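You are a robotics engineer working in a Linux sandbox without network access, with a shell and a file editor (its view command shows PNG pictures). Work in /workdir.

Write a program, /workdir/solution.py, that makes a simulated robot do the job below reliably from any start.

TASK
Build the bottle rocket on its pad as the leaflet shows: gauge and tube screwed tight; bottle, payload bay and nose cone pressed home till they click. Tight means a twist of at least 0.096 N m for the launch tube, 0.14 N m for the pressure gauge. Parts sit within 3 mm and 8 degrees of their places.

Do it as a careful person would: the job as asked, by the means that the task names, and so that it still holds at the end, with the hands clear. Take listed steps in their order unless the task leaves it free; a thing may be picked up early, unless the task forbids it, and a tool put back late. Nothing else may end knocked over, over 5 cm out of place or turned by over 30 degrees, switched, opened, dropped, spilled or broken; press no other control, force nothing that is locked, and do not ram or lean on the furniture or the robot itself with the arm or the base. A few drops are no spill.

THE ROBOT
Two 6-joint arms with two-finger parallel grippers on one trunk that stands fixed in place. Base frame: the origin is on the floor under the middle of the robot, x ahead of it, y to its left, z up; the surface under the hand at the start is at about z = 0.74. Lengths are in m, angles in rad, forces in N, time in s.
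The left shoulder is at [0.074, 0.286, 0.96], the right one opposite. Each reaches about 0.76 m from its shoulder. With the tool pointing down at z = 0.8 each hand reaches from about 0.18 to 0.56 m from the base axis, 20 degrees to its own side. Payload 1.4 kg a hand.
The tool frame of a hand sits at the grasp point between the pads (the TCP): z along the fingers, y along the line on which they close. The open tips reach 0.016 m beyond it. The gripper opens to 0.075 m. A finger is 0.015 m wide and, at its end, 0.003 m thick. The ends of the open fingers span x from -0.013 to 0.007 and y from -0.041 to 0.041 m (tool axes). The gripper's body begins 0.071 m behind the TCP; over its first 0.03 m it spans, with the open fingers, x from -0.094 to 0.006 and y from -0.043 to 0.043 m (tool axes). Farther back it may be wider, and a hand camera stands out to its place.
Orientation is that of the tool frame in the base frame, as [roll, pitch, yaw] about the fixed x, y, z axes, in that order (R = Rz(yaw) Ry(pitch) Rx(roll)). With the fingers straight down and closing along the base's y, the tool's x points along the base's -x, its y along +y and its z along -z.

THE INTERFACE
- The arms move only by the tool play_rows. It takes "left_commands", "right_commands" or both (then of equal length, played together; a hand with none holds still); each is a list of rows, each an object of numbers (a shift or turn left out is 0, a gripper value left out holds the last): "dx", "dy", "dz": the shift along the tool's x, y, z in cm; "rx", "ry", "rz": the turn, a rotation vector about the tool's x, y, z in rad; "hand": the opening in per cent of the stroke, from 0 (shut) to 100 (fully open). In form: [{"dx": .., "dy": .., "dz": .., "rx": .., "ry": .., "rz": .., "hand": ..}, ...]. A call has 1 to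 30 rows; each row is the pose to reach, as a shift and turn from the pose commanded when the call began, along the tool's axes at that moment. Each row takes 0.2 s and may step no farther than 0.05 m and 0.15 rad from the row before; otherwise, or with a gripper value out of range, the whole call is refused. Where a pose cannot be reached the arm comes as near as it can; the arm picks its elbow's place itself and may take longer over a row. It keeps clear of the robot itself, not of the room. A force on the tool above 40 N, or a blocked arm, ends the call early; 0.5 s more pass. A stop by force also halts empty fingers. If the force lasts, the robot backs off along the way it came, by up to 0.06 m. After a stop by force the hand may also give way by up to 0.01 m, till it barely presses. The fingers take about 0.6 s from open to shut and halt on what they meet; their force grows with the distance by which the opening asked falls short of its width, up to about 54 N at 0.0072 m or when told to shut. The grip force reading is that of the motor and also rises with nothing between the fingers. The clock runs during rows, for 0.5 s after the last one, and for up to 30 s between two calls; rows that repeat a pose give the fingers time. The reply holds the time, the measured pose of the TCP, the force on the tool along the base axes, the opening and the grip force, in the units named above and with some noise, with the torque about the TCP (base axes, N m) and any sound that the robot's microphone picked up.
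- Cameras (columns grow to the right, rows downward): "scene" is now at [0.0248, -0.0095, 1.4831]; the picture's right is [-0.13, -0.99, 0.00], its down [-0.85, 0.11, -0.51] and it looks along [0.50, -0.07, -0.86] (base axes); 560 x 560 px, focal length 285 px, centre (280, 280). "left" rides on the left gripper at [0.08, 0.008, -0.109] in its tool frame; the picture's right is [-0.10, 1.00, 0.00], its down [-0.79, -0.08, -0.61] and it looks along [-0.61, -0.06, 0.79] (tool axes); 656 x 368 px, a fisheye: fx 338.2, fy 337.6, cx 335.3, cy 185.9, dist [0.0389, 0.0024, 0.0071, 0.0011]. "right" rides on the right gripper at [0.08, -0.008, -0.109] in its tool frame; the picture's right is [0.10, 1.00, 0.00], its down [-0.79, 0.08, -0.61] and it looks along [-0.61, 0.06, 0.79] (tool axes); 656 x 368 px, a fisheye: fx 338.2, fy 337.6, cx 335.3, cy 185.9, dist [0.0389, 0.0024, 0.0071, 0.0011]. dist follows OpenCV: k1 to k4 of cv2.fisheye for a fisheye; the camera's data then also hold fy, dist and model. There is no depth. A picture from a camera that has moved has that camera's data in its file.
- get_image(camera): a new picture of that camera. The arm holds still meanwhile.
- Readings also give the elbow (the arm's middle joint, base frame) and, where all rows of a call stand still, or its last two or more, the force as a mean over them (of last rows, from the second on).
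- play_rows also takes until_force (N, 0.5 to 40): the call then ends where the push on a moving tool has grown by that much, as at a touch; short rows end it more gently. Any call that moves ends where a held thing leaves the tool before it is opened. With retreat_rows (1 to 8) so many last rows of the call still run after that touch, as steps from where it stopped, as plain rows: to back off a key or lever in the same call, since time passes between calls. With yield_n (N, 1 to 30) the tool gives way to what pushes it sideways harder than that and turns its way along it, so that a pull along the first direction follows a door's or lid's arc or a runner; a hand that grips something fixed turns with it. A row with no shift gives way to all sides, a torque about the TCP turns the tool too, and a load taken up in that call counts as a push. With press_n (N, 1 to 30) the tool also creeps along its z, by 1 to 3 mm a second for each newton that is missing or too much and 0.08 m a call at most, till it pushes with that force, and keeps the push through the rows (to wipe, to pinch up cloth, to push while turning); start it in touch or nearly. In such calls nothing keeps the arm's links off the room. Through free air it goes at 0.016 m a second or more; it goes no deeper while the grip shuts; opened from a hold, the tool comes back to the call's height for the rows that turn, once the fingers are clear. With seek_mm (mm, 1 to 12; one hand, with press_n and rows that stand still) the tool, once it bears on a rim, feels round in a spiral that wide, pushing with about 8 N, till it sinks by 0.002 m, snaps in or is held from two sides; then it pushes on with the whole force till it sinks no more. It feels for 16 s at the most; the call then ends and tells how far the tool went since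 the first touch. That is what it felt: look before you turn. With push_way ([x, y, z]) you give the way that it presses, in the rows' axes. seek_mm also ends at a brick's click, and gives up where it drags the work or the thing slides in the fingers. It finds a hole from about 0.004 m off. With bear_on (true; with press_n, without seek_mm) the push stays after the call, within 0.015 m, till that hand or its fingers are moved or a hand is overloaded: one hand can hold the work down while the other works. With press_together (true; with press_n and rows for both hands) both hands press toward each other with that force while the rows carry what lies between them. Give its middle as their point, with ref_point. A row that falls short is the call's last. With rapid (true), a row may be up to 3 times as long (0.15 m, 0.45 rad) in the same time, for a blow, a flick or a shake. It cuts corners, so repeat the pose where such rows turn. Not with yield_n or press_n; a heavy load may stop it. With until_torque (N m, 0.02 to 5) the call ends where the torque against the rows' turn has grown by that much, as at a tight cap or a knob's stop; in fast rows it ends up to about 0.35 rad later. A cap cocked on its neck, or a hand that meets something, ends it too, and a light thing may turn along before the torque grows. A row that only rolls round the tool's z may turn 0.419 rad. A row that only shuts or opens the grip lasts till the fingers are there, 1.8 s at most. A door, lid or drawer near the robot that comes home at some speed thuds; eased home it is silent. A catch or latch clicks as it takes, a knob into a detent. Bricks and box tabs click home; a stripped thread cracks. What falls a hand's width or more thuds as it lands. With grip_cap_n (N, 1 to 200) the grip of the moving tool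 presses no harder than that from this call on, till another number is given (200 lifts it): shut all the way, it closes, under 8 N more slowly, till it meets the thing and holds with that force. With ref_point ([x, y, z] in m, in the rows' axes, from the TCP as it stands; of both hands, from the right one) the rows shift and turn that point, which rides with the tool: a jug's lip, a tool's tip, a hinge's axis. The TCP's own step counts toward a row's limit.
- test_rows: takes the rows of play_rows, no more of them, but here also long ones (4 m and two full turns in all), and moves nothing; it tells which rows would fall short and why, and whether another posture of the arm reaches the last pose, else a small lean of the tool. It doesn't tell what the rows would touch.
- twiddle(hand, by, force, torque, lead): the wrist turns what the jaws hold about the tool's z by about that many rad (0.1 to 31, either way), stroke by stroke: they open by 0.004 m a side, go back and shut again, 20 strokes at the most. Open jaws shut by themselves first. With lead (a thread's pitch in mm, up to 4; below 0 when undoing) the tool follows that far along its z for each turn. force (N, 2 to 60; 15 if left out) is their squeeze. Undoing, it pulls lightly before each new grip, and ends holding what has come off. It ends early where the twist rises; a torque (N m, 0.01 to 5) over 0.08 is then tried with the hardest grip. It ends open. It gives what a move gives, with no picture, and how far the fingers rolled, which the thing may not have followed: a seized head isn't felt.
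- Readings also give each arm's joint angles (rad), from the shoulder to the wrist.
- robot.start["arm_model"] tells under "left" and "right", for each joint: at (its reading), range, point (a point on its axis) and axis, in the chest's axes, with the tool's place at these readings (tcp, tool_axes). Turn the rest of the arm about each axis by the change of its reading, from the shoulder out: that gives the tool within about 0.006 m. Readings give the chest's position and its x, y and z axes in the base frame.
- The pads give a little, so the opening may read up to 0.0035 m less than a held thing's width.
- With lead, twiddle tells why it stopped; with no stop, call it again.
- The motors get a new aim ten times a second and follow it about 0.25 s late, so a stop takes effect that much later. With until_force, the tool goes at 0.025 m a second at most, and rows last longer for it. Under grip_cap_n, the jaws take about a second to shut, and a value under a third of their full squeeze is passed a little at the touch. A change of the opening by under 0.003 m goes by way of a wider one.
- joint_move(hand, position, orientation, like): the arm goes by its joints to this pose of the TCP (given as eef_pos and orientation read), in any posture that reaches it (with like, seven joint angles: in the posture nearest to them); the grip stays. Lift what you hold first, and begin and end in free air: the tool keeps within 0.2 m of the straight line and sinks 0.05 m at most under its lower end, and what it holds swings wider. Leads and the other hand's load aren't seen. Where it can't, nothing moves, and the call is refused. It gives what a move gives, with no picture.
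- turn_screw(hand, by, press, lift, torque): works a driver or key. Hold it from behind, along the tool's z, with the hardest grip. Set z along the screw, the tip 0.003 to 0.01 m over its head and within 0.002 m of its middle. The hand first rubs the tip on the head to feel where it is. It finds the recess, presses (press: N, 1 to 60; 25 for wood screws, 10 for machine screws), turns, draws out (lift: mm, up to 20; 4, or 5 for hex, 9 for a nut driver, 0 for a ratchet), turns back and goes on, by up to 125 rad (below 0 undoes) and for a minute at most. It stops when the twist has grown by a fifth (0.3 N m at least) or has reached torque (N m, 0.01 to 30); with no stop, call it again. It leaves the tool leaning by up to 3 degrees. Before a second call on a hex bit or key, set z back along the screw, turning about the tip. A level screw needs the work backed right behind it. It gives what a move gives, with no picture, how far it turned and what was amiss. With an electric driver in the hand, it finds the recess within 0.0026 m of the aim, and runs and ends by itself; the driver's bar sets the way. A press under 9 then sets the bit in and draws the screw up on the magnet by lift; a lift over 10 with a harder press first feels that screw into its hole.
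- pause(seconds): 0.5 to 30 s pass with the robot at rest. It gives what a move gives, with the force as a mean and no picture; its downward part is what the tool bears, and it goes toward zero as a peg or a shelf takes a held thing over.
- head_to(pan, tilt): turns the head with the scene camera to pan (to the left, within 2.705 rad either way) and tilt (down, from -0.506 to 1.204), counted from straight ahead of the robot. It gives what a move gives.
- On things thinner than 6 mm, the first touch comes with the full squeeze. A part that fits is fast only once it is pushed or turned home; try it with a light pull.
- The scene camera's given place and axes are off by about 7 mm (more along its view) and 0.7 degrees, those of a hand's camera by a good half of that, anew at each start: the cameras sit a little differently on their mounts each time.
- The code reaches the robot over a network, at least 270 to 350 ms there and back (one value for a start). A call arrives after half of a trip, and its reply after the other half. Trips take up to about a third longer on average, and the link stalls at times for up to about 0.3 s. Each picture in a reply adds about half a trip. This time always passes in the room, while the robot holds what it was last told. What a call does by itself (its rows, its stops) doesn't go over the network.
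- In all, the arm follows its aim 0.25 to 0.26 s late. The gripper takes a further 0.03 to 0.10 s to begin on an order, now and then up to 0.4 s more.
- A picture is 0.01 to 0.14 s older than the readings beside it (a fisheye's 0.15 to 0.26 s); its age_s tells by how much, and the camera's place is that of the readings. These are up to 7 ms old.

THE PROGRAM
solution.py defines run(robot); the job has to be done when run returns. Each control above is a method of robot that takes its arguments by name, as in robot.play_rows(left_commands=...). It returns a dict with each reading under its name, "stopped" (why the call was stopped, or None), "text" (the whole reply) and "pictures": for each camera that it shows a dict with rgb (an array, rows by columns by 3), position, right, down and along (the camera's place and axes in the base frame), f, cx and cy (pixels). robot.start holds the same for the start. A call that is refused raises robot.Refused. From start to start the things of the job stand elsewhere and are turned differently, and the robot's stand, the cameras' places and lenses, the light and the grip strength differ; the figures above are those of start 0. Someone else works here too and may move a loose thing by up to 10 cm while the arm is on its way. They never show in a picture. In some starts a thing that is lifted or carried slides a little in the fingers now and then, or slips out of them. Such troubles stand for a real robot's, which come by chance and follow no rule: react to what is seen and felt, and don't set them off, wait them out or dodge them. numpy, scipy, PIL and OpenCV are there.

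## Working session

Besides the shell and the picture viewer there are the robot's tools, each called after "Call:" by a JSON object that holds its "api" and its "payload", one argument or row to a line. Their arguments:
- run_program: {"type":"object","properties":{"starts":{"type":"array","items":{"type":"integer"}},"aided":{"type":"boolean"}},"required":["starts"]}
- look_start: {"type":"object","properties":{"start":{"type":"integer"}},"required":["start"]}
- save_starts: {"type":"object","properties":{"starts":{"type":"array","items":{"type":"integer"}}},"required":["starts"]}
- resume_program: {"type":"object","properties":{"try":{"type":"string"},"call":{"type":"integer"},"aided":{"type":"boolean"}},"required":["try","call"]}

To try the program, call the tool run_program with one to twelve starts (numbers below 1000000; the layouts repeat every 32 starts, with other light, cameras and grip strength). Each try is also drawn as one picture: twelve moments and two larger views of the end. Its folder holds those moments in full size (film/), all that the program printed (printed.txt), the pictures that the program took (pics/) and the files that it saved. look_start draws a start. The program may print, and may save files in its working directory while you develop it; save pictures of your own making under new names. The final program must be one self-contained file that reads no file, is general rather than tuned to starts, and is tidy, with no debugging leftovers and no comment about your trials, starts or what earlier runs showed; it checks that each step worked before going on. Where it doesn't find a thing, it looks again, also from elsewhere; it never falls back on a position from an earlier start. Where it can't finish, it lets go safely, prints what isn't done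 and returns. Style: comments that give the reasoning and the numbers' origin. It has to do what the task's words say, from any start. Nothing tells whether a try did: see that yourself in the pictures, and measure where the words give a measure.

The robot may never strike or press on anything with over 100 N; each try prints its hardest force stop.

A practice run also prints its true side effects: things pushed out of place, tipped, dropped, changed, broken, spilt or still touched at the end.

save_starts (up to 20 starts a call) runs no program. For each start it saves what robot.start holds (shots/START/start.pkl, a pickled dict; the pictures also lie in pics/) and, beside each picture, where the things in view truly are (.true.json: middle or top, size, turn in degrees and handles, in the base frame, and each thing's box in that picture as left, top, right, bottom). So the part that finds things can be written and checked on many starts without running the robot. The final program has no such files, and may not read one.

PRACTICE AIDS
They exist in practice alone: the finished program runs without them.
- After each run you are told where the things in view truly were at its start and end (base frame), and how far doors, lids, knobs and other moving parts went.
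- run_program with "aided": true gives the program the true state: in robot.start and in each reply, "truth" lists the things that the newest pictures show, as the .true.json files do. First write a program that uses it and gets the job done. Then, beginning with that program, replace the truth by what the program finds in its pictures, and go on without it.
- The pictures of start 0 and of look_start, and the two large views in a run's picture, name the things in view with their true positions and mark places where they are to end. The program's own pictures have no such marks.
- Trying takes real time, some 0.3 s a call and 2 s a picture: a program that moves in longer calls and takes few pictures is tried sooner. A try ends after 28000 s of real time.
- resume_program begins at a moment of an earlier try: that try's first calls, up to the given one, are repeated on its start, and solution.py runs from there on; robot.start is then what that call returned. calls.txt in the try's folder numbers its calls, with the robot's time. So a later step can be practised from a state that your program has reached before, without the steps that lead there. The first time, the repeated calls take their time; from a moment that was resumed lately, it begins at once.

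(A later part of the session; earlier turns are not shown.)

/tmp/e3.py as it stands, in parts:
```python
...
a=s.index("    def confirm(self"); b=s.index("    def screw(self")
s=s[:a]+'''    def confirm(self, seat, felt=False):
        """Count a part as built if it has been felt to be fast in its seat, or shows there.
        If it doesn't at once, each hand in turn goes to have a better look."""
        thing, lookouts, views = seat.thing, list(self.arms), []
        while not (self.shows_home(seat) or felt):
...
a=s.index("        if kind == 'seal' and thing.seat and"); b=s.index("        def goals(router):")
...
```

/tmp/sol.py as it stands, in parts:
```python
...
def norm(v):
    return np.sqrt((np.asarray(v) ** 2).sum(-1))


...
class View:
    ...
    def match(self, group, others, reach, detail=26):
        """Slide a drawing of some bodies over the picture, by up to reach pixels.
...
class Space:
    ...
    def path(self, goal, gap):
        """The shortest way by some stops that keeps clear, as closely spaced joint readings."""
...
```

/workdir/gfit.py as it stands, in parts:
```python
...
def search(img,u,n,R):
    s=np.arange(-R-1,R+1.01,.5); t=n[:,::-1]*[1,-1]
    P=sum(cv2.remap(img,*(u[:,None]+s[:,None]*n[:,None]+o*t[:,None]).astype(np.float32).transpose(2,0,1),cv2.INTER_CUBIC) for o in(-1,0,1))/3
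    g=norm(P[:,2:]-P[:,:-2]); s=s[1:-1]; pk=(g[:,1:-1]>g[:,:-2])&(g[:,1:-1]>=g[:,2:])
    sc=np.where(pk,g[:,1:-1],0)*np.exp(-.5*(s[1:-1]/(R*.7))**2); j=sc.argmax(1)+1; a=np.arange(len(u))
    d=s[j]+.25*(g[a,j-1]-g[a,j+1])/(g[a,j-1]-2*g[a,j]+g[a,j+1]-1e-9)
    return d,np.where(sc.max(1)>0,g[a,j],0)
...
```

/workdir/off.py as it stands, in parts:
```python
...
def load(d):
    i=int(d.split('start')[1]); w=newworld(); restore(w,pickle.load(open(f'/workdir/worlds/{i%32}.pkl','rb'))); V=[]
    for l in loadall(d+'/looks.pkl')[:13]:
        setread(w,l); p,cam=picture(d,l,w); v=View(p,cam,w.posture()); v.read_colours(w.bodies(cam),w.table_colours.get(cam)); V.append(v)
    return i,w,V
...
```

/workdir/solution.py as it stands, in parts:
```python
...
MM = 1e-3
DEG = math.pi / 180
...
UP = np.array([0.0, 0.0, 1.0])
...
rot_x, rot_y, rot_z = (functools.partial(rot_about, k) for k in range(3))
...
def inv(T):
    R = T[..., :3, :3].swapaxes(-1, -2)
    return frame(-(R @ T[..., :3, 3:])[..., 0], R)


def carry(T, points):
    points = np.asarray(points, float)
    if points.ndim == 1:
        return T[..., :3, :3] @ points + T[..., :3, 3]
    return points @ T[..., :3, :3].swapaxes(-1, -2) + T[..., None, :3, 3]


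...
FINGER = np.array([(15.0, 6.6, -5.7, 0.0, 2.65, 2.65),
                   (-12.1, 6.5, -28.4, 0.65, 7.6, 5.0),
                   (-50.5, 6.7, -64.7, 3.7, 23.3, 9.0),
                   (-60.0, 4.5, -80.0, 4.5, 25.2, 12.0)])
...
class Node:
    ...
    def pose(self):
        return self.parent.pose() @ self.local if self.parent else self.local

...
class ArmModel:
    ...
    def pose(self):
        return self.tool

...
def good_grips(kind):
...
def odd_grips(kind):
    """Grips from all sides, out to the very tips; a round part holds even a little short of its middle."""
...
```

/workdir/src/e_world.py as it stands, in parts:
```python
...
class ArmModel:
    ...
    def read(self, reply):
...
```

View /workdir/runs/064_start2038/film.png

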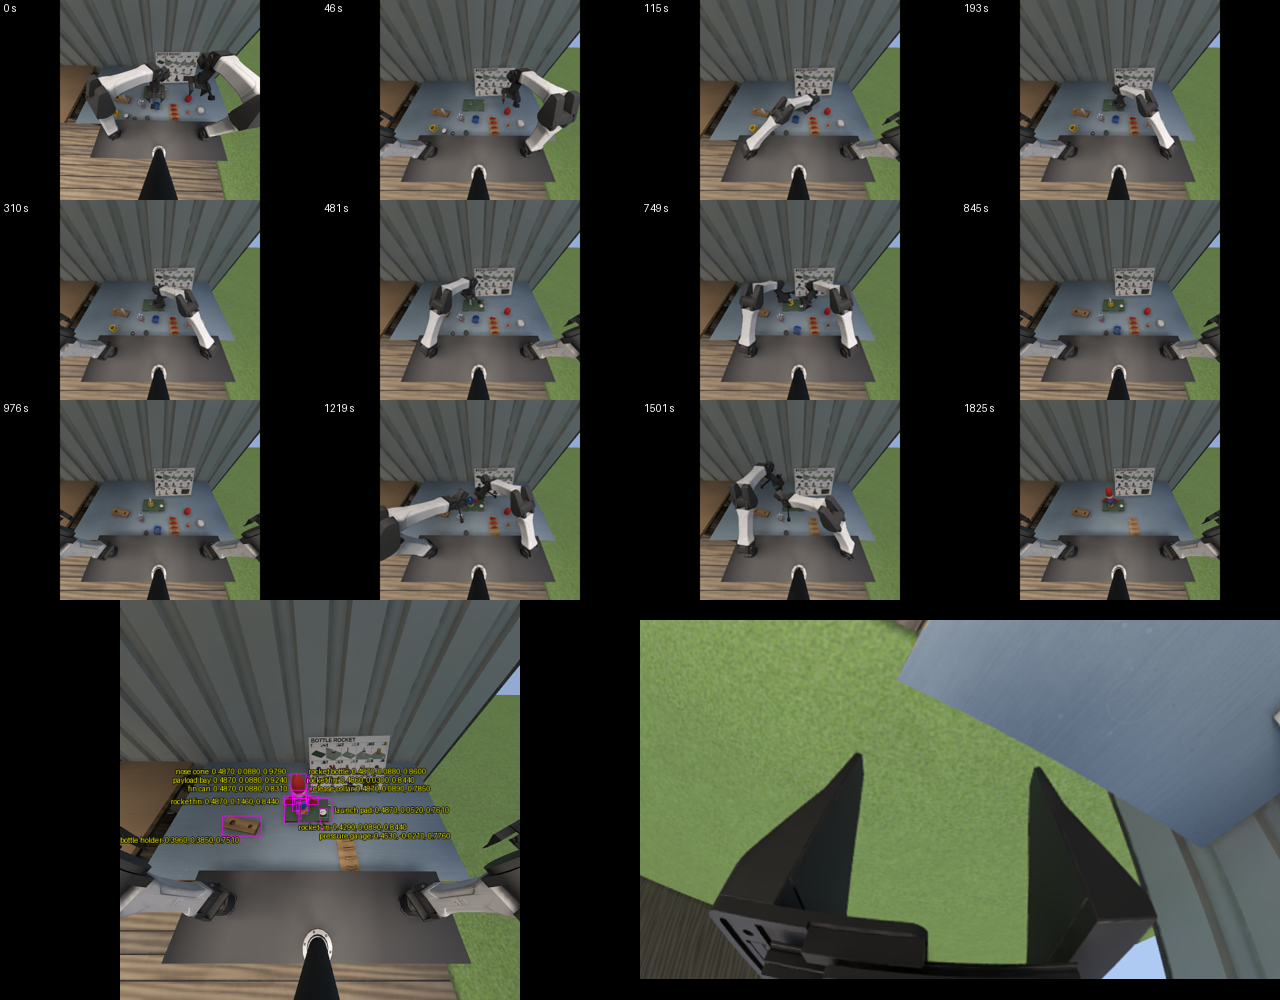

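```bash
cd /workdir; ls runs/064_start2038 runs/064_start2038/film; ls runs/064_start2038/pics | head -8; ls runs/064_start2038/pics | wc -l; f=$(ls runs/064_start2038/pics/*.json | sed -n 20p); echo $f; cat $f; cat runs/064_start2038/printed.txt; tail -3 runs/064_start2038/calls.txt
```

```text
runs/064_start2038:
calls.txt
film
film.png
pics
printed.txt
solution.py

runs/064_start2038/film:
00_0s.png
01_46s.png
02_115s.png
03_193s.png
04_310s.png
05_481s.png
06_749s.png
07_845s.png
08_976s.png
09_1219s.png
10_1501s.png
11_1825s.png
000_left.json
000_left.png
000_right.json
000_right.png
000_scene.json
000_scene.png
005_scene.json
005_scene.png
486
runs/064_start2038/pics/056_left.json
{"position": [0.4911, -0.0059, 0.9447], "right": [0.5526, -0.833, -0.0264], "down": [-0.777, -0.5263, 0.3454], "along": [-0.3017, -0.1703, -0.9381], "f": 338.2, "cx": 335.3, "cy": 185.9, "fy": 337.6, "dist": [0.0389, 0.0024, 0.0071, 0.0011], "model": "fisheye", "age_s": 0.181}Setback: the seal is no longer between the fingers.
Setback: the seal does not sit in its place.
Setback: the seal does not sit in its place.
Setback: the can is not well between the fingers.
Setback: the can is not well between the fingers.
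Setback: the can is not well between the fingers.
Setback: the can is not well between the fingers.
The rocket is built.
1016 1813.5 s get_image
1017 1818.3 s play_rows
1018 1824.5 s play_rows
```

```bash
cd /workdir; cat > vf.py <<'E'
import sys,glob,json,re,os,numpy as np,cv2
AX={2037:(.442,.007),2038:(.487,.089),2039:(.529,.079),2040:(.326,.081),2041:(.448,.089),2042:(.496,.106),2043:(.368,-.077),2044:(.359,-.04),2045:(.44,-.064),2046:(.5,-.025),2047:(.556,.022),2048:(.423,-.039)}
def frames(s):
    d=glob.glob(f'/workdir/runs/*_start{s}')[-1]; out=[]
    for f in glob.glob(d+'/pics/*.json'):
        m=re.match(r'(\d+)_(left|right)\.json',os.path.basename(f))
        if m: out.append((int(m[1]),m[2],f[:-5]+'.png',json.load(open(f))))
    return sorted(out,key=lambda t:t[0])
def proj(c,X):
    v=np.array([c['right'],c['down'],c['along']])@(np.array(X)-c['position']); r=np.hypot(*v[:2]); th=np.arctan2(r,v[2]); k=c['dist']
    t=th*(1+k[0]*th**2+k[1]*th**4+k[2]*th**6+k[3]*th**8)
    return np.array([c['cx']+c['f']*t*v[0]/r,c['cy']+c['fy']*t*v[1]/r]),np.linalg.norm(v)
def crop(fr,X,half=0.05,size=150):
    uv,d=proj(fr[3],X)
    if d>0.36 or not(20<uv[0]<636 and 10<uv[1]<350): return None
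    h=half*338/d; M=np.array([[size/2/h,0,size/2-uv[0]*size/2/h],[0,size/2/h,size/2-uv[1]*size/2/h]])
    return cv2.warpAffine(cv2.imread(fr[2]),M,(size,size),flags=cv2.INTER_CUBIC)
def share(im,lo,hi,s=110):
    h=cv2.cvtColor(im,cv2.COLOR_BGR2HSV); return ((h[...,0]>=lo)&(h[...,0]<=hi)&(h[...,1]>s)&(h[...,2]>70)).mean()
def label(im,t):
    im=im.copy(); cv2.putText(im,t,(2,12),0,0.42,(0,0,0),3); cv2.putText(im,t,(2,12),0,0.42,(255,255,255),1); return im
def sheet(ims,cols,f='/workdir/v/a.png'):
    z=np.zeros_like(ims[0]); ims=ims+[z]*(-len(ims)%cols)
    cv2.imwrite(f,np.vstack([np.hstack(ims[i:i+cols]) for i in range(0,len(ims),cols)]))
if __name__=='__main__':
    ims=[]
    for s,xy in AX.items():
        F=frames(s); C=[(f,crop(f,(*xy,0.79))) for f in F]; C=[(f,c) for f,c in C if c is not None]
        y=[share(c,19,32,150) for f,c in C]
        i=next(i for i in range(len(C)) if C[i][0][0]>200 and min(y[i:i+3])>0.03)
        ims+=[label(c,f'{s} {f[0]}{f[1][0]}') for f,c in C[i-5:i-1]]
    sheet(ims,8)
E
python3 vf.py
```

```text
(no output)
```

View /workdir/v/a.png

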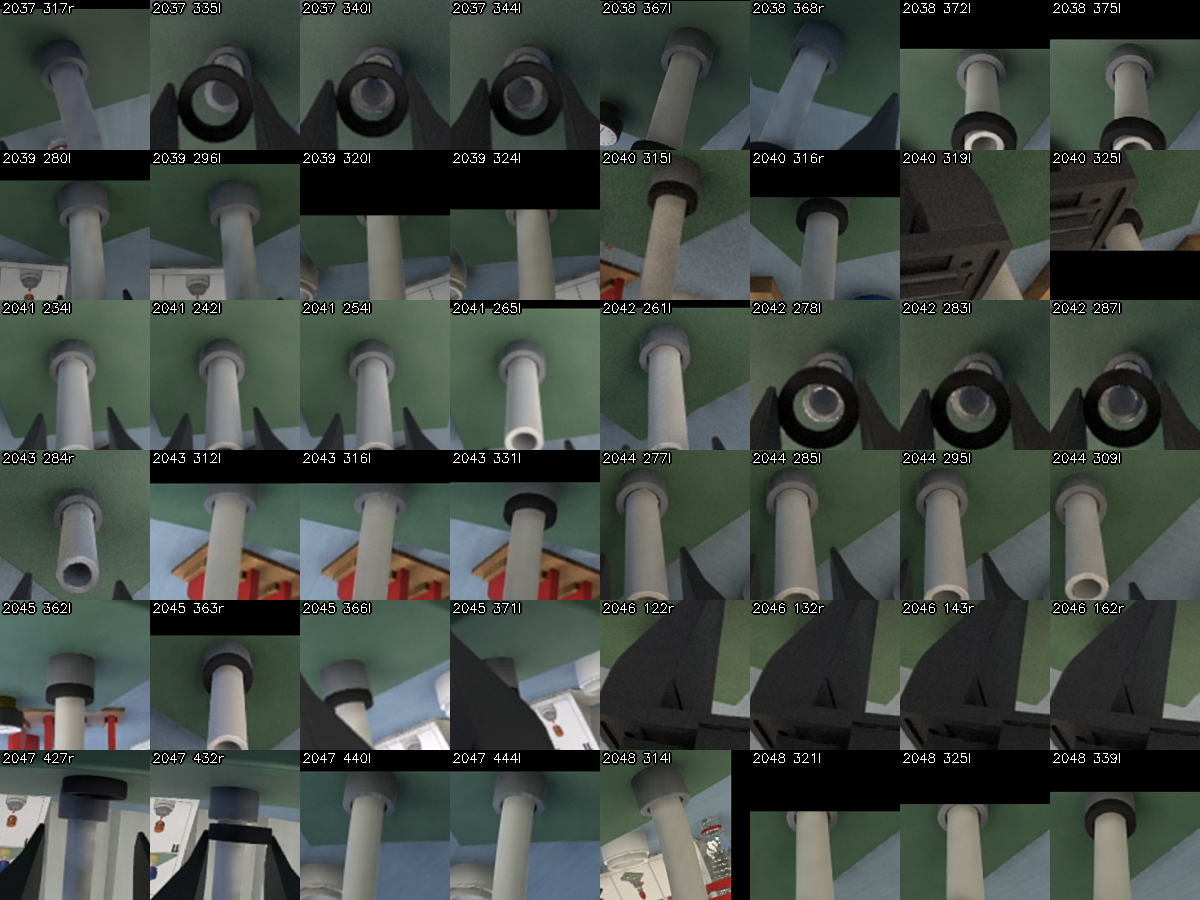

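```bash
cd /workdir; cat > vf2.py <<'E'
from vf import *
ims=[]
for s,xy in AX.items():
    F=frames(s); C=[(f,crop(f,(*xy,0.79))) for f in F]; C=[(f,c) for f,c in C if c is not None]
    y=np.array([share(c,19,32,130) for f,c in C])
    i=next(i for i in range(len(C)) if C[i][0][0]>250 and y[i]>0.1 and (y[i:i+6]>0.1).sum()>=4)
    ims+=[label(c,f'{s} {f[0]}{f[1][0]}') for f,c in C[i-4:i]]
sheet(ims,8)
E
python3 vf2.py
```

```text
(no output)
```

View /workdir/v/a.png

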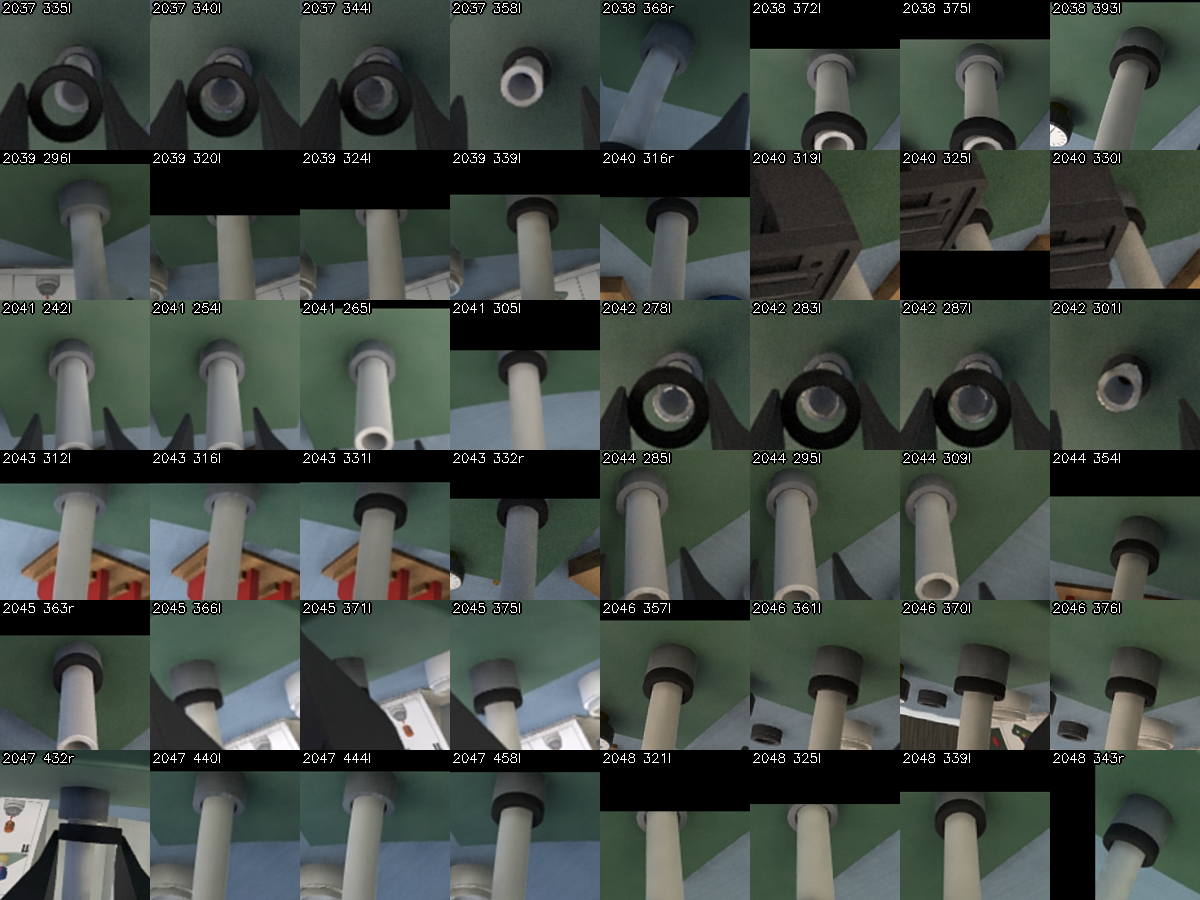

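```bash
cd /workdir; cat > vf3.py <<'E'
from vf import *
import sys
ims=[]
for s,xy in AX.items():
    F=frames(s); F=[f for f in F if f[0]>F[-1][0]-150]
    C=[(f,crop(f,(*xy,0.95),0.055)) for f in F]; C=[(f,c) for f,c in C if c is not None]
    o=np.array([share(c[40:110,40:110],7,19,150) for f,c in C]); r=np.array([max(share(c[40:110,40:110],0,4,140),share(c[40:110,40:110],174,180,140)) for f,c in C])
    j=max(i for i in range(len(C)) if o[i]>0.1 and r[i]<0.1)
    i=j
    while o[max(i-3,0):i].max()>0.08: i-=1
    ims+=[label(c,f'{s} {f[0]}{f[1][0]}') for f,c in C[i-2:i]+C[j-1:j+1]]
sheet(ims,8)
E
python3 vf3.py
```

```text
(no output)
```

View /workdir/v/a.png

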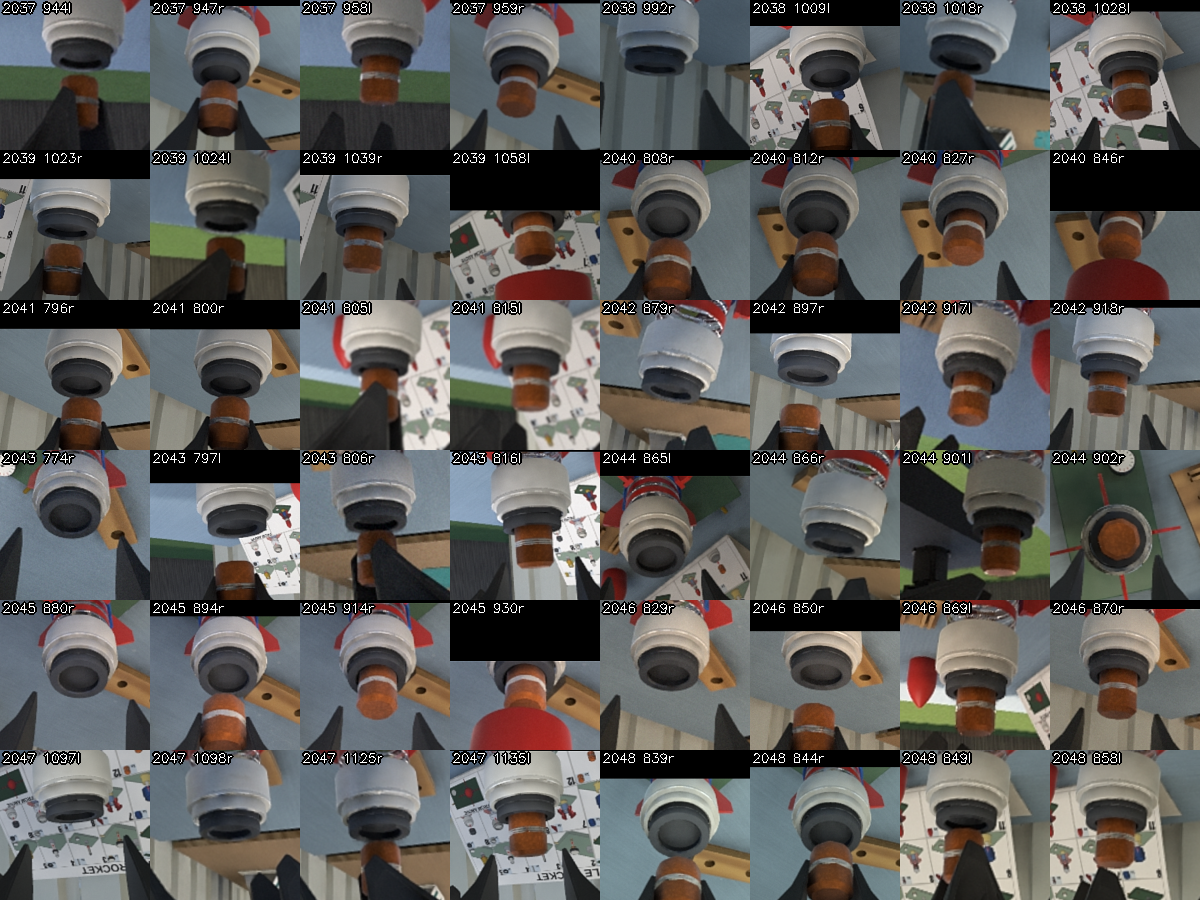

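```bash
cd /workdir; ls runs/064_start2038/pics | grep png | awk -F_ '$1>=410 && $1<=560' | tr '\n' ' '; echo; ls runs/064_start2045/pics | grep png | awk -F_ '$1>=385 && $1<=460' | tr '\n' ' '; grep -n "can" src/j_plan.py | head -30; grep -n "^def can\|can=" -A12 src/c_parts.py | head -50
```

```text
415_left.png 416_right.png 419_left.png 420_right.png 435_left.png 436_right.png 439_left.png 446_left.png 454_scene.png 456_left.png 459_right.png 462_left.png 467_left.png 474_scene.png 476_left.png 479_right.png 481_right.png 484_left.png 486_left.png 492_left.png 499_scene.png 501_left.png 504_right.png 506_right.png 509_left.png 511_left.png 514_right.png 518_left.png 524_left.png 533_scene.png 535_left.png 538_right.png 540_right.png 543_left.png 545_left.png 548_right.png 551_left.png 554_right.png 558_left.png 
385_left.png 386_right.png 389_left.png 390_right.png 403_left.png 404_right.png 408_left.png 413_left.png 417_left.png 419_left.png 425_left.png 426_right.png 430_left.png 431_right.png 442_left.png 443_right.png 446_right.png 452_right.png 458_right.png 460_right.png 4:# Choosing grips, and routes for a thing that one grip can't take all the way
27:    can=[(0, 52, 45, 4, 30, 61, 20)],
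34:# Other places by which a part can be held if it has fallen or is hard to get at: the point's x and
41:    can=[(0, z, rot_z(45 * DEG) @ DOWN, 61) for z in (9, 31, 55)],
49:# Where a fingertip can be put into a part to draw it along: how far on this side of its axis, and how high.
52:SQUEEZE = dict(gauge=20, tube=45, seal=5, collar=10, can=15, fin=20, bottle=12, bay=20, ballast=20,
101:    """With the bottle on, the fingers can't get round the can. They turn it by forking a fin loosely."""
115:    return np.arange(0, TURN, dict(fin=TURN, can=TURN / 4).get(kind, SPIN_STEP))
173:        if thing.kind == 'can' and world.parts['bottle'].built:
243:        spots, step = self.spots(), dict(fin=45, can=30).get(kind, 360)
246:               for p in spots for yaw in range(0, 90 if kind == 'can' else 360, step)]
289:        """How an arm can hand the thing to the other, for the way on to a station: the pose of the
290:        giver's tool, and the taker's grip with its turn about the thing's axis. None if it can't."""
296:            for spin in likenesses(self.thing.kind)[::3 if self.thing.kind != 'can' else 1] if onward < np.inf else ():
26:def can_shape():
27-    can = Shape().turned('blue', [(19.4, 0), (29.7, 0), (29.7, 63), (27.8, 63), (27.8, 12),
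28-                                  (19.4, 2), (19.4, 0)], soft=[4, 5])
29-    for k, s in itertools.product(range(4), (-1, 1)):
30-        place = frame(R=rot_z(k * TURN / 4))
31-        can.box('blue', (28.5, 38), (s * 5.6, s * 8), (8, 55.8), place=place)
32-        can.box('blue', (35.1, 37.99), (s * 2.65, s * 6), (8.01, 55.79), place=place)
33-    return can.post(30, 0, 63).solid((-38, 38), (-8, 8), (8, 56)).solid((-8, 8), (-38, 38), (8, 56))
34-
35-
36-def fin_shape():
37-    blade = [(3, 0), (55.1, 0), (55.1, 21.2), (11.9, 64), (3, 64)]
38-    # The root counts as 7 mm longer than it is, so that fingers on the blade keep well off it.
--
82:    can=can_shape(),
83-    fin=fin_shape(),
84-    bottle=Shape().turned('any', [(13, 0), (13.9, 12.8, 'red'), (13.9, 16.5, 'any'), (15, 18), (13, 22),
85-                                  (25, 60), (26, 79.3, 'red'), (26, 88.3, 'any'), (26, 96.3, 'red'),
86-                                  (26, 105.5, 'any'), (25.5, 132), (18, 139), (0, 139)])
87-    .post(16, 0, 40).post(26, 40, 139),
88-    bay=Shape().turned('white', [(0, 22), (26.9, 22), (26.9, 0), (30.2, 0), (30.2, 24), (26.2, 24),
89-                                 (26.2, 32.6), (23.3, 32.6), (23.3, 24, 'lit'), (0, 24)], soft=[1])
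90-    .post(30, 0, 24).post(26, 0, 33),
91-    ballast=Shape().turned('lead', [(0, 0), (21.25, 0), (21.25, 18), (14.5, 18, 'black'),
92-                                    (14.5, 12.9, 'lead'), (0, 12.9)]).post(21.3, 0, 18),
93-    chute=Shape().turned('orange', [(0, 0), (10.7, 0), (13.6, 2.9), (13.6, 14.9, 'white'),
94-                                    (13.6, 19.5, 'orange'), (13.6, 31.1), (10.7, 34), (0, 34)])
```

```bash
cd /workdir; sed -n 1,122p src/j_plan.py
```

```text
# ---------------------------------------------------------------------------
# Choosing grips, and routes for a thing that one grip can't take all the way
# ---------------------------------------------------------------------------

@dataclass
class Grip:
    pose: np.ndarray    # the tool in the thing's frame
    point: np.ndarray   # the middle between the pads, in the thing's frame
    width: float        # the opening that is read when the thing is held
    opening: float      # the opening with which the fingers pass over it
    back: float         # how far the tool draws back along its z to be clear of it
    cost: float
    shut: float = 0     # the opening that is asked for in order to hold it


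# Where each kind is best held, in mm: the point's x and height, the way that the tool leans
# (degrees), how far toward the fingertips the point lies from the TCP, the least height of the tips
# (they stay over the table and over the rim of what the part sinks into), the part's width there,
# and the lean that suits best.
HOLDS = dict(
    gauge=[(0, 22, 0, 5, 9, 40, 10)],
    tube=[(0, 80, 0, 3, 60, 20, 10)],
    seal=[(0, 4, 0, 12, 0.5, 33, 10), (0, 4, 0, 3, -20, 33, 10)],
    collar=[(0, 40, 0, 3, 20, 48, 15)],
    can=[(0, 52, 45, 4, 30, 61, 20)],
    fin=[(30, 42, 180, 3, 20, 4, 30), (38, 34, 180, 6, 20, 4, -10), (27, 40, 0, 3, 20, 4, -40)],
    bottle=[(0, 115, 0, 3, 80, 52, 30)],
    bay=[(0, 14, 0, 5, 3, 60, 15)],
    ballast=[(0, 13.5, 0, 12.5, 10.3, 43, 10)],
    chute=[(0, 22, 0, 5, 9, 27, 15)],
    nose=[(0, 36, 0, 8, 12, 59, 20)])
# Other places by which a part can be held if it has fallen or is hard to get at: the point's x and
# height, the axes of a tool that would come straight down there, and the width.
ODD_HOLDS = dict(
    gauge=[(0, z, DOWN, width) for z, width in ((17, 40), (25, 40), (6, 23))],
    tube=[(0, z, DOWN, 20) for z in (25, 47, 75)],
    seal=[(0, z, DOWN, 33) for z in (3, 5)],
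    collar=[(0, z, DOWN, 48) for z in (12, 26, 41)],
    can=[(0, z, rot_z(45 * DEG) @ DOWN, 61) for z in (9, 31, 55)],
    fin=[(22, 30, DOWN, 4), (42, 18, DOWN, 4), (27.5, 8, rot_z(TURN / 4) @ DOWN, 55),
         (27.5, 16, rot_z(TURN / 4) @ DOWN, 55), (6, 32, rot_x(TURN / 4), 64)],
    bottle=[(0, z, DOWN, 52) for z in (72, 95, 120)],
    bay=[(0, z, DOWN, width) for z, width in ((6, 60), (19, 60), (29, 52))],
    ballast=[(0, z, DOWN, 43) for z in (4, 9, 14)],
    chute=[(0, z, DOWN, 27) for z in (8, 17, 26)],
    nose=[(0, z, DOWN, 59) for z in (10, 26, 42)])
# Where a fingertip can be put into a part to draw it along: how far on this side of its axis, and how high.
HOLLOWS = dict(seal=(0, 0.005), ballast=(0.003, 0.016), bay=(0.012, 0.029))
# The squeeze in N: gentle for what is hollow or soft, hard for the thin tube that has to be screwed.
SQUEEZE = dict(gauge=20, tube=45, seal=5, collar=10, can=15, fin=20, bottle=12, bay=20, ballast=20,
               chute=10, nose=15)


def tried_grip(kind, pose, point, width, spare, cost):
    """A list with that grip, if the hand then touches the thing with its pads alone."""
    shape = SHAPES[kind]
    balls = placed(pose, hand_balls(min(width + 3, 1.1 * width) * MM))
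    back = np.clip(0.028 - carry(inv(pose), shape.corners)[:, 2].min(), 0.04, 0.085)
    # The pads give by about 1 mm, and the bottle a little itself. The seal is squeezed by 1.9 mm:
    # at 0.44 N a mm that holds it, yet leaves it round enough to pass over the tube.
    read = (width - dict(bottle=3, seal=1.9, fin=0.4, tube=2).get(kind, 0.8)) * MM
    grip = Grip(pose, point, read, min((width + spare) * MM, STROKE), back, cost, read * (kind == 'seal'))
    return [grip] if (shape.distance(balls[:, :3]) - balls[:, 3]).min() > 0 else []


@functools.cache
def good_grips(kind):
    grips = []
    tips = np.array([(x, 0, FINGER[0, 0]) for x in FINGER[0, 1:3]]) * MM
    for (x, z, facing, depth, lowest, width, best), tilt in itertools.product(HOLDS[kind], range(-40, 71, 10)):
        # A shallow grip is taken nearer to the corner of the tips that hangs lowest.
        aside = dict(seal=5.6, ballast=2.4)[kind] * math.tanh(tilt / 15) if depth > 10 else 0
        within = np.array([aside, 0, depth]) * MM
        point = np.array([x, 0, z]) * MM
        pose = frame(point, pointing(facing * DEG, tilt * DEG)) @ frame(-within)
        pose[2, 3] += max(0, lowest * MM - carry(pose, tips)[:, 2].min())
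        cost = min(0.5 * ((tilt - best) / 40) ** 2, 1.5) + 0.6 * (depth > 10)
        grips += tried_grip(kind, pose, point, width, 16, cost)
    return grips


@functools.cache
def odd_grips(kind):
    """Grips from all sides, out to the very tips; a round part holds even a little short of its middle."""
    grips = []
    for (x, z, axes, width), tilt in itertools.product(ODD_HOLDS[kind], range(-175, 181, 5)):
        pads = [(0, 4, 0), (0, 9, 0.3), (0, 12.5, 0.8), (4, 13, 1.2), (-3.5, 13, 1.2)]
        if kind != 'fin' and 30 < tilt < 70:
            pads += [(aside, 15 + 0.08 * width, 3) for aside in (-4, 0)]
        point = np.array([x, 0, z]) * MM
        off_centre = norm(point - SHAPES[kind].centre) / 0.04
        for aside, depth, cost in pads * (tilt % 15 == 0 or 40 < tilt < 60):
            pose = frame(point, axes @ rot_y(tilt * DEG)) @ frame([-aside * MM, 0, -depth * MM])
            grips += tried_grip(kind, pose, point, width, 9, 1.5 + cost + off_centre)
    return grips


def forks():
    """With the bottle on, the fingers can't get round the can. They turn it by forking a fin loosely."""
    return [dataclasses.replace(grip, pose=RAILS[0] @ grip.pose, point=carry(RAILS[0], grip.point),
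                                width=0.0065, shut=0.0065) for grip in good_grips('fin')]


def straddles():
    """Ways to stand the lowest corners of the fingertips on the seal, each 3 mm clear of the tube."""
    corner, top = np.array([FINGER[0, 1], 0, FINGER[0, 0]]) * MM, SHAPES['seal'].high[2] * UP
    return [Grip(frame(top, pointing(0, tilt * DEG)) @ frame(-corner), top, 0.026, 0.026, 0.02, tilt / 60)
            for tilt in range(5, 56, 10)]


def likenesses(kind):
    """The turns about its own axis that make no difference to a thing."""
    return np.arange(0, TURN, dict(fin=TURN, can=TURN / 4).get(kind, SPIN_STEP))


SPIN_STEP = 10 * DEG    # grips are tried this far apart round a part
LIFT = 0.03         # takes any part out of its holder


@dataclass
```

```bash
cd /workdir; cat > vf4.py <<'E'
from vf import *
ims=[]
for a in sys.argv[2:]:
    s,ns=a.split(':'); F={f[0]:f for f in frames(int(s))}
    ims+=[label(cv2.resize(cv2.imread(F[int(n)][2]),(410,230),interpolation=cv2.INTER_AREA),f'{s} {n}{F[int(n)][1][0]}') for n in ns.split(',')]
sheet(ims,int(sys.argv[1]))
E
python3 vf4.py 3 2038:439,446,456,462,467,486,492,518,524,551,558 2045:408,413,419,425
```

```text
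(no output)
```

View /workdir/v/a.png

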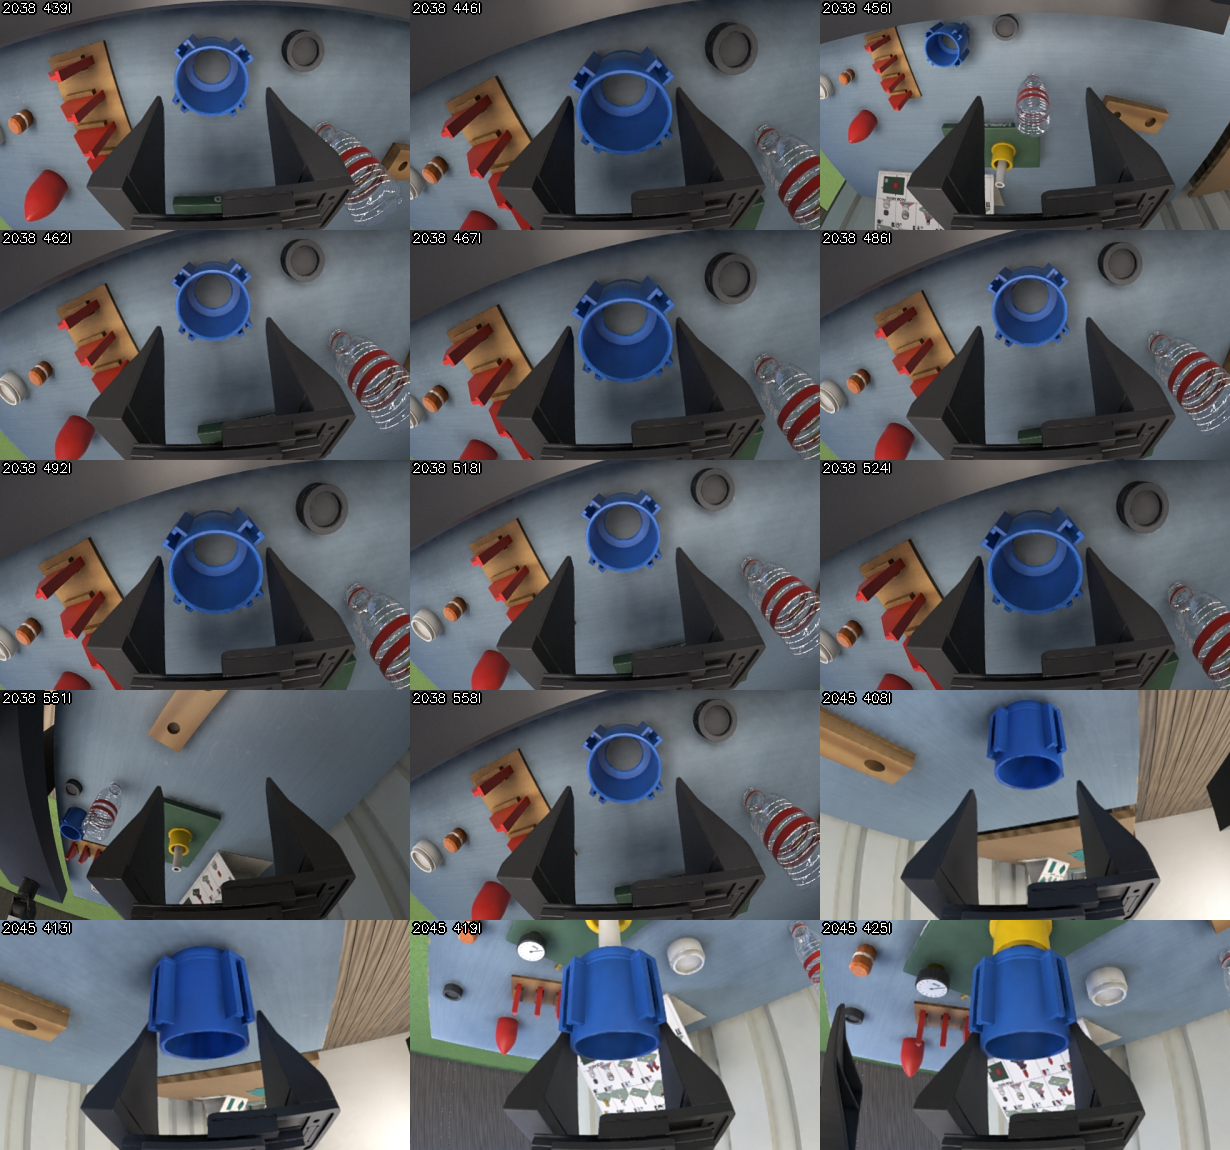

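```bash
cd /workdir; cat > /tmp/g.py <<'E'
import glob,re,collections,numpy as np
G=collections.defaultdict(list)
for f in sorted(glob.glob('/workdir/runs/0[3-6]*_start*/log.txt')):
    if int(f.split('/')[3][:3])<38: continue
    L=open(f).read().splitlines(); kind=None; tilt=None
    for i,l in enumerate(L):
        m=re.search(r'look . \| (\w+)',l)
        if m: kind=m[1]
        m=re.search(r'leg .* tilt (\d+)',l)
        if m: tilt=int(m[1])
        m=re.search(r'\] gap ([\d.]+)',l)
        if m: G[kind].append((float(m[1]),f.split('/')[3],tilt,'not well' in ' '.join(L[i+1:i+3])))
for k,v in G.items():
    g=np.array([x[0] for x in v]); print(k,len(g),np.percentile(g,[0,2,10,50,90,98,100]).round(1),'failed',[(x[0],x[1],x[2]) for x in v if x[3]][:8])
print(sorted((x[0],x[2]) for x in G['can']))
E
python3 /tmp/g.py; awk '$1>=418 && $1<=445' runs/064_start2038/calls.txt | tr '\n' ';'
```

```text
gauge 421 [38.4 38.5 38.6 38.8 39.  39.  39.2] failed []
tube 467 [17.  18.  18.1 18.2 18.4 18.4 18.5] failed []
bottle 38 [49.6 49.7 49.8 50.2 50.6 50.8 50.8] failed []
seal 352 [22.6 27.  27.6 31.  32.2 32.8 42.2] failed [(42.0, '045_start111', 50), (39.5, '045_start111', 50), (32.5, '061_start194', 20), (32.5, '061_start194', 20), (31.6, '061_start194', 20), (31.6, '061_start194', 40), (32.5, '061_start202', 50), (31.9, '061_start202', 50)]
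collar 42 [44.6 46.4 46.8 47.3 47.6 47.7 47.7] failed []
can 109 [ 5.4 58.7 59.  59.1 59.2 59.3 61.9] failed []
fin 142 [ 3.2  3.2  3.3  3.5  3.6 54.3 54.6] failed []
bay 35 [ 0.  34.3 58.1 58.6 58.8 59.  59. ] failed [(0.0, '063_start226', 15)]
ballast 34 [41.6 41.6 41.7 42.  42.3 42.3 42.3] failed []
chute 33 [26.7 26.8 27.  27.  27.2 27.2 27.3] failed []
nose 30 [57.9 58.  58.1 58.8 59.  59.1 59.2] failed []
[(5.4, 50), (5.8, 50), (58.7, 30), (58.8, 30), (58.9, 20), (58.9, 20), (58.9, 30), (58.9, 30), (59.0, 10), (59.0, 20), (59.0, 20), (59.0, 20), (59.0, 20), (59.0, 20), (59.0, 20), (59.0, 20), (59.0, 20), (59.0, 20), (59.0, 20), (59.0, 29), (59.0, 30), (59.0, 30), (59.0, 30), (59.0, 30), (59.0, 30), (59.0, 30), (59.0, 30), (59.0, 30), (59.0, 30), (59.0, 30), (59.0, 30), (59.0, 30), (59.0, 30), (59.0, 30), (59.0, 30), (59.0, 40), (59.0, 40), (59.0, 40), (59.0, 40), (59.0, 40), (59.0, 40), (59.0, 40), (59.0, 50), (59.0, 50), (59.0, 60), (59.0, 60), (59.1, 10), (59.1, 20), (59.1, 20), (59.1, 20), (59.1, 20), (59.1, 20), (59.1, 20), (59.1, 20), (59.1, 20), (59.1, 20), (59.1, 20), (59.1, 30), (59.1, 30), (59.1, 30), (59.1, 30), (59.1, 30), (59.1, 30), (59.1, 30), (59.1, 30), (59.1, 30), (59.1, 30), (59.1, 30), (59.1, 40), (59.1, 40), (59.1, 40), (59.1, 40), (59.1, 40), (59.2, 0), (59.2, 0), (59.2, 10), (59.2, 15), (59.2, 15), (59.2, 20), (59.2, 20), (59.2, 20), (59.2, 20), (59.2, 20), (59.2, 20), (59.2, 20), (59.2, 20), (59.2, 20), (59.2, 20), (59.2, 29), (59.2, 30), (59.2, 30), (59.2, 30), (59.2, 30), (59.2, 30), (59.2, 30), (59.2, 30), (59.2, 30), (59.2, 30), (59.2, 30), (59.2, 30), (59.2, 40), (59.2, 40), (59.2, 40), (59.2, 40), (59.3, 30), (59.3, 30), (59.3, 40), (60.2, 30), (61.9, 0)]
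418 829.7 s play_rows;419 830.1 s get_image;420 832.9 s play_rows;421 835.8 s play_rows;422 837.2 s play_rows;423 838.9 s play_rows;424 844.8 s play_rows;425 845.1 s get_image;426 848.6 s play_rows;427 849.0 s get_image;428 852.5 s play_rows;429 855.4 s play_rows;430 855.7 s get_image;431 858.9 s play_rows;432 859.2 s get_image;433 863.8 s play_rows;434 868.1 s play_rows;435 868.4 s get_image;436 877.1 s play_rows;437 877.4 s get_image;438 880.5 s play_rows;439 881.5 s play_rows;440 882.8 s play_rows;441 884.7 s play_rows;442 885.7 s play_rows;443 886.0 s get_image;444 888.9 s play_rows;445 892.1 s play_rows;
```

```bash
cd /workdir; grep -n "^FINGER" -B3 -A8 src/*.py | head -40; grep -n "def hand_balls" -A22 src/*.py; cat > /tmp/h.py <<'E'
import sys; sys.path.insert(0,'/workdir')
from solution import *
# margin along the pads between the finger's inner face and the rails' corners
F=FINGER*MM
for name,gs in (('good',good_grips('can')),('odd',odd_grips('can')[::12])):
  for g in gs:
    P=np.array([(sx*21.2,32.5,z) for sx in(-1,1) for z in np.arange(8,56,1)])*MM
    P=carry(inv(g.pose),P@rot_z(45*DEG).T)
    order=np.argsort(F[:,0]); lo=np.interp(P[:,2],F[order,0],F[order,1]); hi=np.interp(P[:,2],F[order,0],F[order,2])
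    m=np.hypot(np.maximum(np.maximum(lo-P[:,0],P[:,0]-hi),0),np.maximum(P[:,2]-F[:,0].max(),0))
    ax=(g.pose[:3,:3].T@UP)
    print(name,round(math.degrees(math.atan2(-ax[0],-ax[2]))),'cost %.2f'%g.cost,'margin %.1f'%(m.min()*1e3),(g.point*1e3).round())
E
python3 /tmp/h.py | head -30; python3 - <<'E'
import json,numpy as np
for n in (446,467,492,524,558,563,564,565,566):
    try: c=json.load(open(f'/workdir/runs/064_start2038/pics/{n}_left.json'))
    except: continue
    R=np.array([c['right'],c['down'],c['along']]).T; Rm=np.array([[-.1,1,0],[-.79,-.08,-.61],[-.61,-.06,.79]]).T
    T=R@Rm.T; print(n,np.degrees(np.arccos(-T[2,2])).round(1),'x up',T[2,0].round(2))
E
```

```text
src/c_parts.py-101-
src/c_parts.py-102-# A finger's cross-sections from the tip back: z, x of its front and back, y of its inner and
src/c_parts.py-103-# outer face at the front, y of its outer face at the back; y counts from where the pads meet.
src/c_parts.py:104:FINGER = np.array([(15.0, 6.6, -5.7, 0.0, 2.65, 2.65),
src/c_parts.py-105-                   (-12.1, 6.5, -28.4, 0.65, 7.6, 5.0),
src/c_parts.py-106-                   (-50.5, 6.7, -64.7, 3.7, 23.3, 9.0),
src/c_parts.py-107-                   (-60.0, 4.5, -80.0, 4.5, 25.2, 12.0)])
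src/c_parts.py-108-
src/c_parts.py-109-
src/c_parts.py-110-def finger_shape(side):
src/c_parts.py-111-    finger = Shape()
src/c_parts.py-112-    rings = [[(front, side * inner, z), (front, side * outer, z), (back, side * inner, z),
--
src/c_parts.py-116-    return finger.done()
src/c_parts.py-117-
src/c_parts.py-118-
src/c_parts.py:119:FINGERS = {side: finger_shape(side) for side in (-1, 1)}
src/c_parts.py-120-# The gripper's body with its slides, its motor, and the camera on its stalk, in the tool's frame.
src/c_parts.py-121-PALM = (Shape().box('any', (-94, 8), (-58, 58), (-101, -61))
src/c_parts.py-122-        .box('any', (-80, -8), (-36, 36), (-200, -101))
src/c_parts.py-123-        .box('any', (-10, 66), (-12, 12), (-135, -112)).done())
src/c_parts.py-124-CAMERA_CASE = Shape().box('any', (62, 100), (-24, 24), (-132, -92)).done()
src/c_parts.py-125-TRUNK = (Shape().box('any', (-80, 160), (-435, 435), (795, 857))
src/c_parts.py-126-         .solid((-80, 165), (-440, 440), (790, 862)).post(60, 857, 1500).done())
src/c_parts.py-127-LINK = Shape().turned('any', [(0, -50), (56, -50), (56, 310), (0, 310)]).done()
--
src/h_space.py-19-    return np.array(balls) * MM
src/h_space.py-20-
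src/h_space.py-21-
src/h_space.py:22:FINGER_BALLS = finger_balls()
src/h_space.py-23-# The gripper's body, its motor, the camera and its stalk; all are 4 mm larger than life.
src/h_space.py-24-BODY_BALLS = np.array(
src/h_space.py-25-    [(x, y, -84, 22) for x in (-78, -56, -32, -10) for y in (-38, -13, 13, 38)]
src/h_space.py-26-    + [(-44, 0, z, 42) for z in (-125, -160)] + [(80, y, -110, 19) for y in (-7, 7)]
src/h_space.py-27-    + [(x, 0, -128 + x / 5, 12) for x in (5, 25, 45, 62)]) * MM
src/h_space.py-28-
src/h_space.py-29-
src/h_space.py-30-def hand_balls(gap, load=np.zeros((0, 4))):
src/h_space.py:30:def hand_balls(gap, load=np.zeros((0, 4))):
src/h_space.py-31-    """The hand's balls and those of its load, for an opening or for each of a stack of openings."""
src/h_space.py-32-    balls = np.vstack([BODY_BALLS, load, FINGER_BALLS, FINGER_BALLS * [1, -1, 1, 1]])
src/h_space.py-33-    side = np.repeat([0, 0.5, -0.5], [len(BODY_BALLS) + len(load), len(FINGER_BALLS), len(FINGER_BALLS)])
src/h_space.py-34-    return balls + np.multiply.outer(gap, np.outer(side, [0, 1, 0, 0]))
src/h_space.py-35-
src/h_space.py-36-
src/h_space.py-37-def link_balls(points):
src/h_space.py-38-    """Balls along the forearm and the wrist."""
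src/h_space.py-39-    share = np.linspace(0, 1, 6)[:, None]
src/h_space.py-40-    line = points[..., 2:3, :] * (1 - share) + points[..., 3:4, :] * share
src/h_space.py-41-    line = np.concatenate([line, points[..., 4:5, :]], -2)
src/h_space.py-42-    return np.concatenate([line, np.full(line.shape[:-1] + (1,), 0.055)], -1)
src/h_space.py-43-
src/h_space.py-44-
src/h_space.py-45-def placed(T, balls):
src/h_space.py-46-    centres = carry(T, balls[..., :3])
src/h_space.py-47-    return np.concatenate([centres, np.broadcast_to(balls[..., 3:], centres.shape[:-1] + (1,))], -1)
src/h_space.py-48-
src/h_space.py-49-
src/h_space.py-50-def room_between(a, b):
src/h_space.py-51-    """The narrowest gap between two sets of balls."""
src/h_space.py-52-    return (cdist(a[:, :3], b[:, :3]) - a[:, 3:] - b[:, 3]).min()
good -40 cost 1.12 margin 18.5 [ 0.  0. 52.]
good -30 cost 0.78 margin 20.6 [ 0.  0. 52.]
good -20 cost 0.50 margin 22.8 [ 0.  0. 52.]
good -10 cost 0.28 margin 24.9 [ 0.  0. 52.]
good 0 cost 0.12 margin 26.9 [ 0.  0. 52.]
good 10 cost 0.03 margin 25.8 [ 0.  0. 52.]
good 20 cost 0.00 margin 23.6 [ 0.  0. 52.]
good 30 cost 0.03 margin 21.4 [ 0.  0. 52.]
good 40 cost 0.12 margin 19.2 [ 0.  0. 52.]
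good 50 cost 0.28 margin 17.0 [ 0.  0. 52.]
good 60 cost 0.50 margin 15.0 [ 0.  0. 52.]
good 70 cost 0.78 margin 13.3 [ 0.  0. 52.]
odd 165 cost 2.06 margin 23.9 [0. 0. 9.]
odd 135 cost 2.86 margin 20.8 [0. 0. 9.]
odd 105 cost 3.26 margin 15.5 [0. 0. 9.]
odd 60 cost 2.36 margin 20.8 [0. 0. 9.]
odd 30 cost 3.26 margin 22.5 [0. 0. 9.]
odd -15 cost 2.06 margin 21.8 [0. 0. 9.]
odd -45 cost 2.86 margin 15.8 [0. 0. 9.]
odd -55 cost 2.86 margin 15.4 [0. 0. 9.]
odd -75 cost 2.86 margin 18.3 [0. 0. 9.]
odd -105 cost 3.26 margin 21.9 [0. 0. 9.]
odd -150 cost 2.36 margin 23.9 [0. 0. 9.]
odd -180 cost 3.26 margin 23.8 [0. 0. 9.]
odd 135 cost 1.51 margin 17.5 [ 0.  0. 31.]
odd 105 cost 2.31 margin 15.9 [ 0.  0. 31.]
odd 75 cost 2.71 margin 17.1 [ 0.  0. 31.]
odd 30 cost 1.81 margin 23.9 [ 0.  0. 31.]
odd 0 cost 2.71 margin 23.7 [ 0.  0. 31.]
odd -45 cost 1.51 margin 17.5 [ 0.  0. 31.]
446 10.6 x up 0.17
467 10.6 x up 0.17
492 10.7 x up 0.17
524 10.8 x up 0.18
558 10.4 x up 0.17
563 10.8 x up 0.18
```

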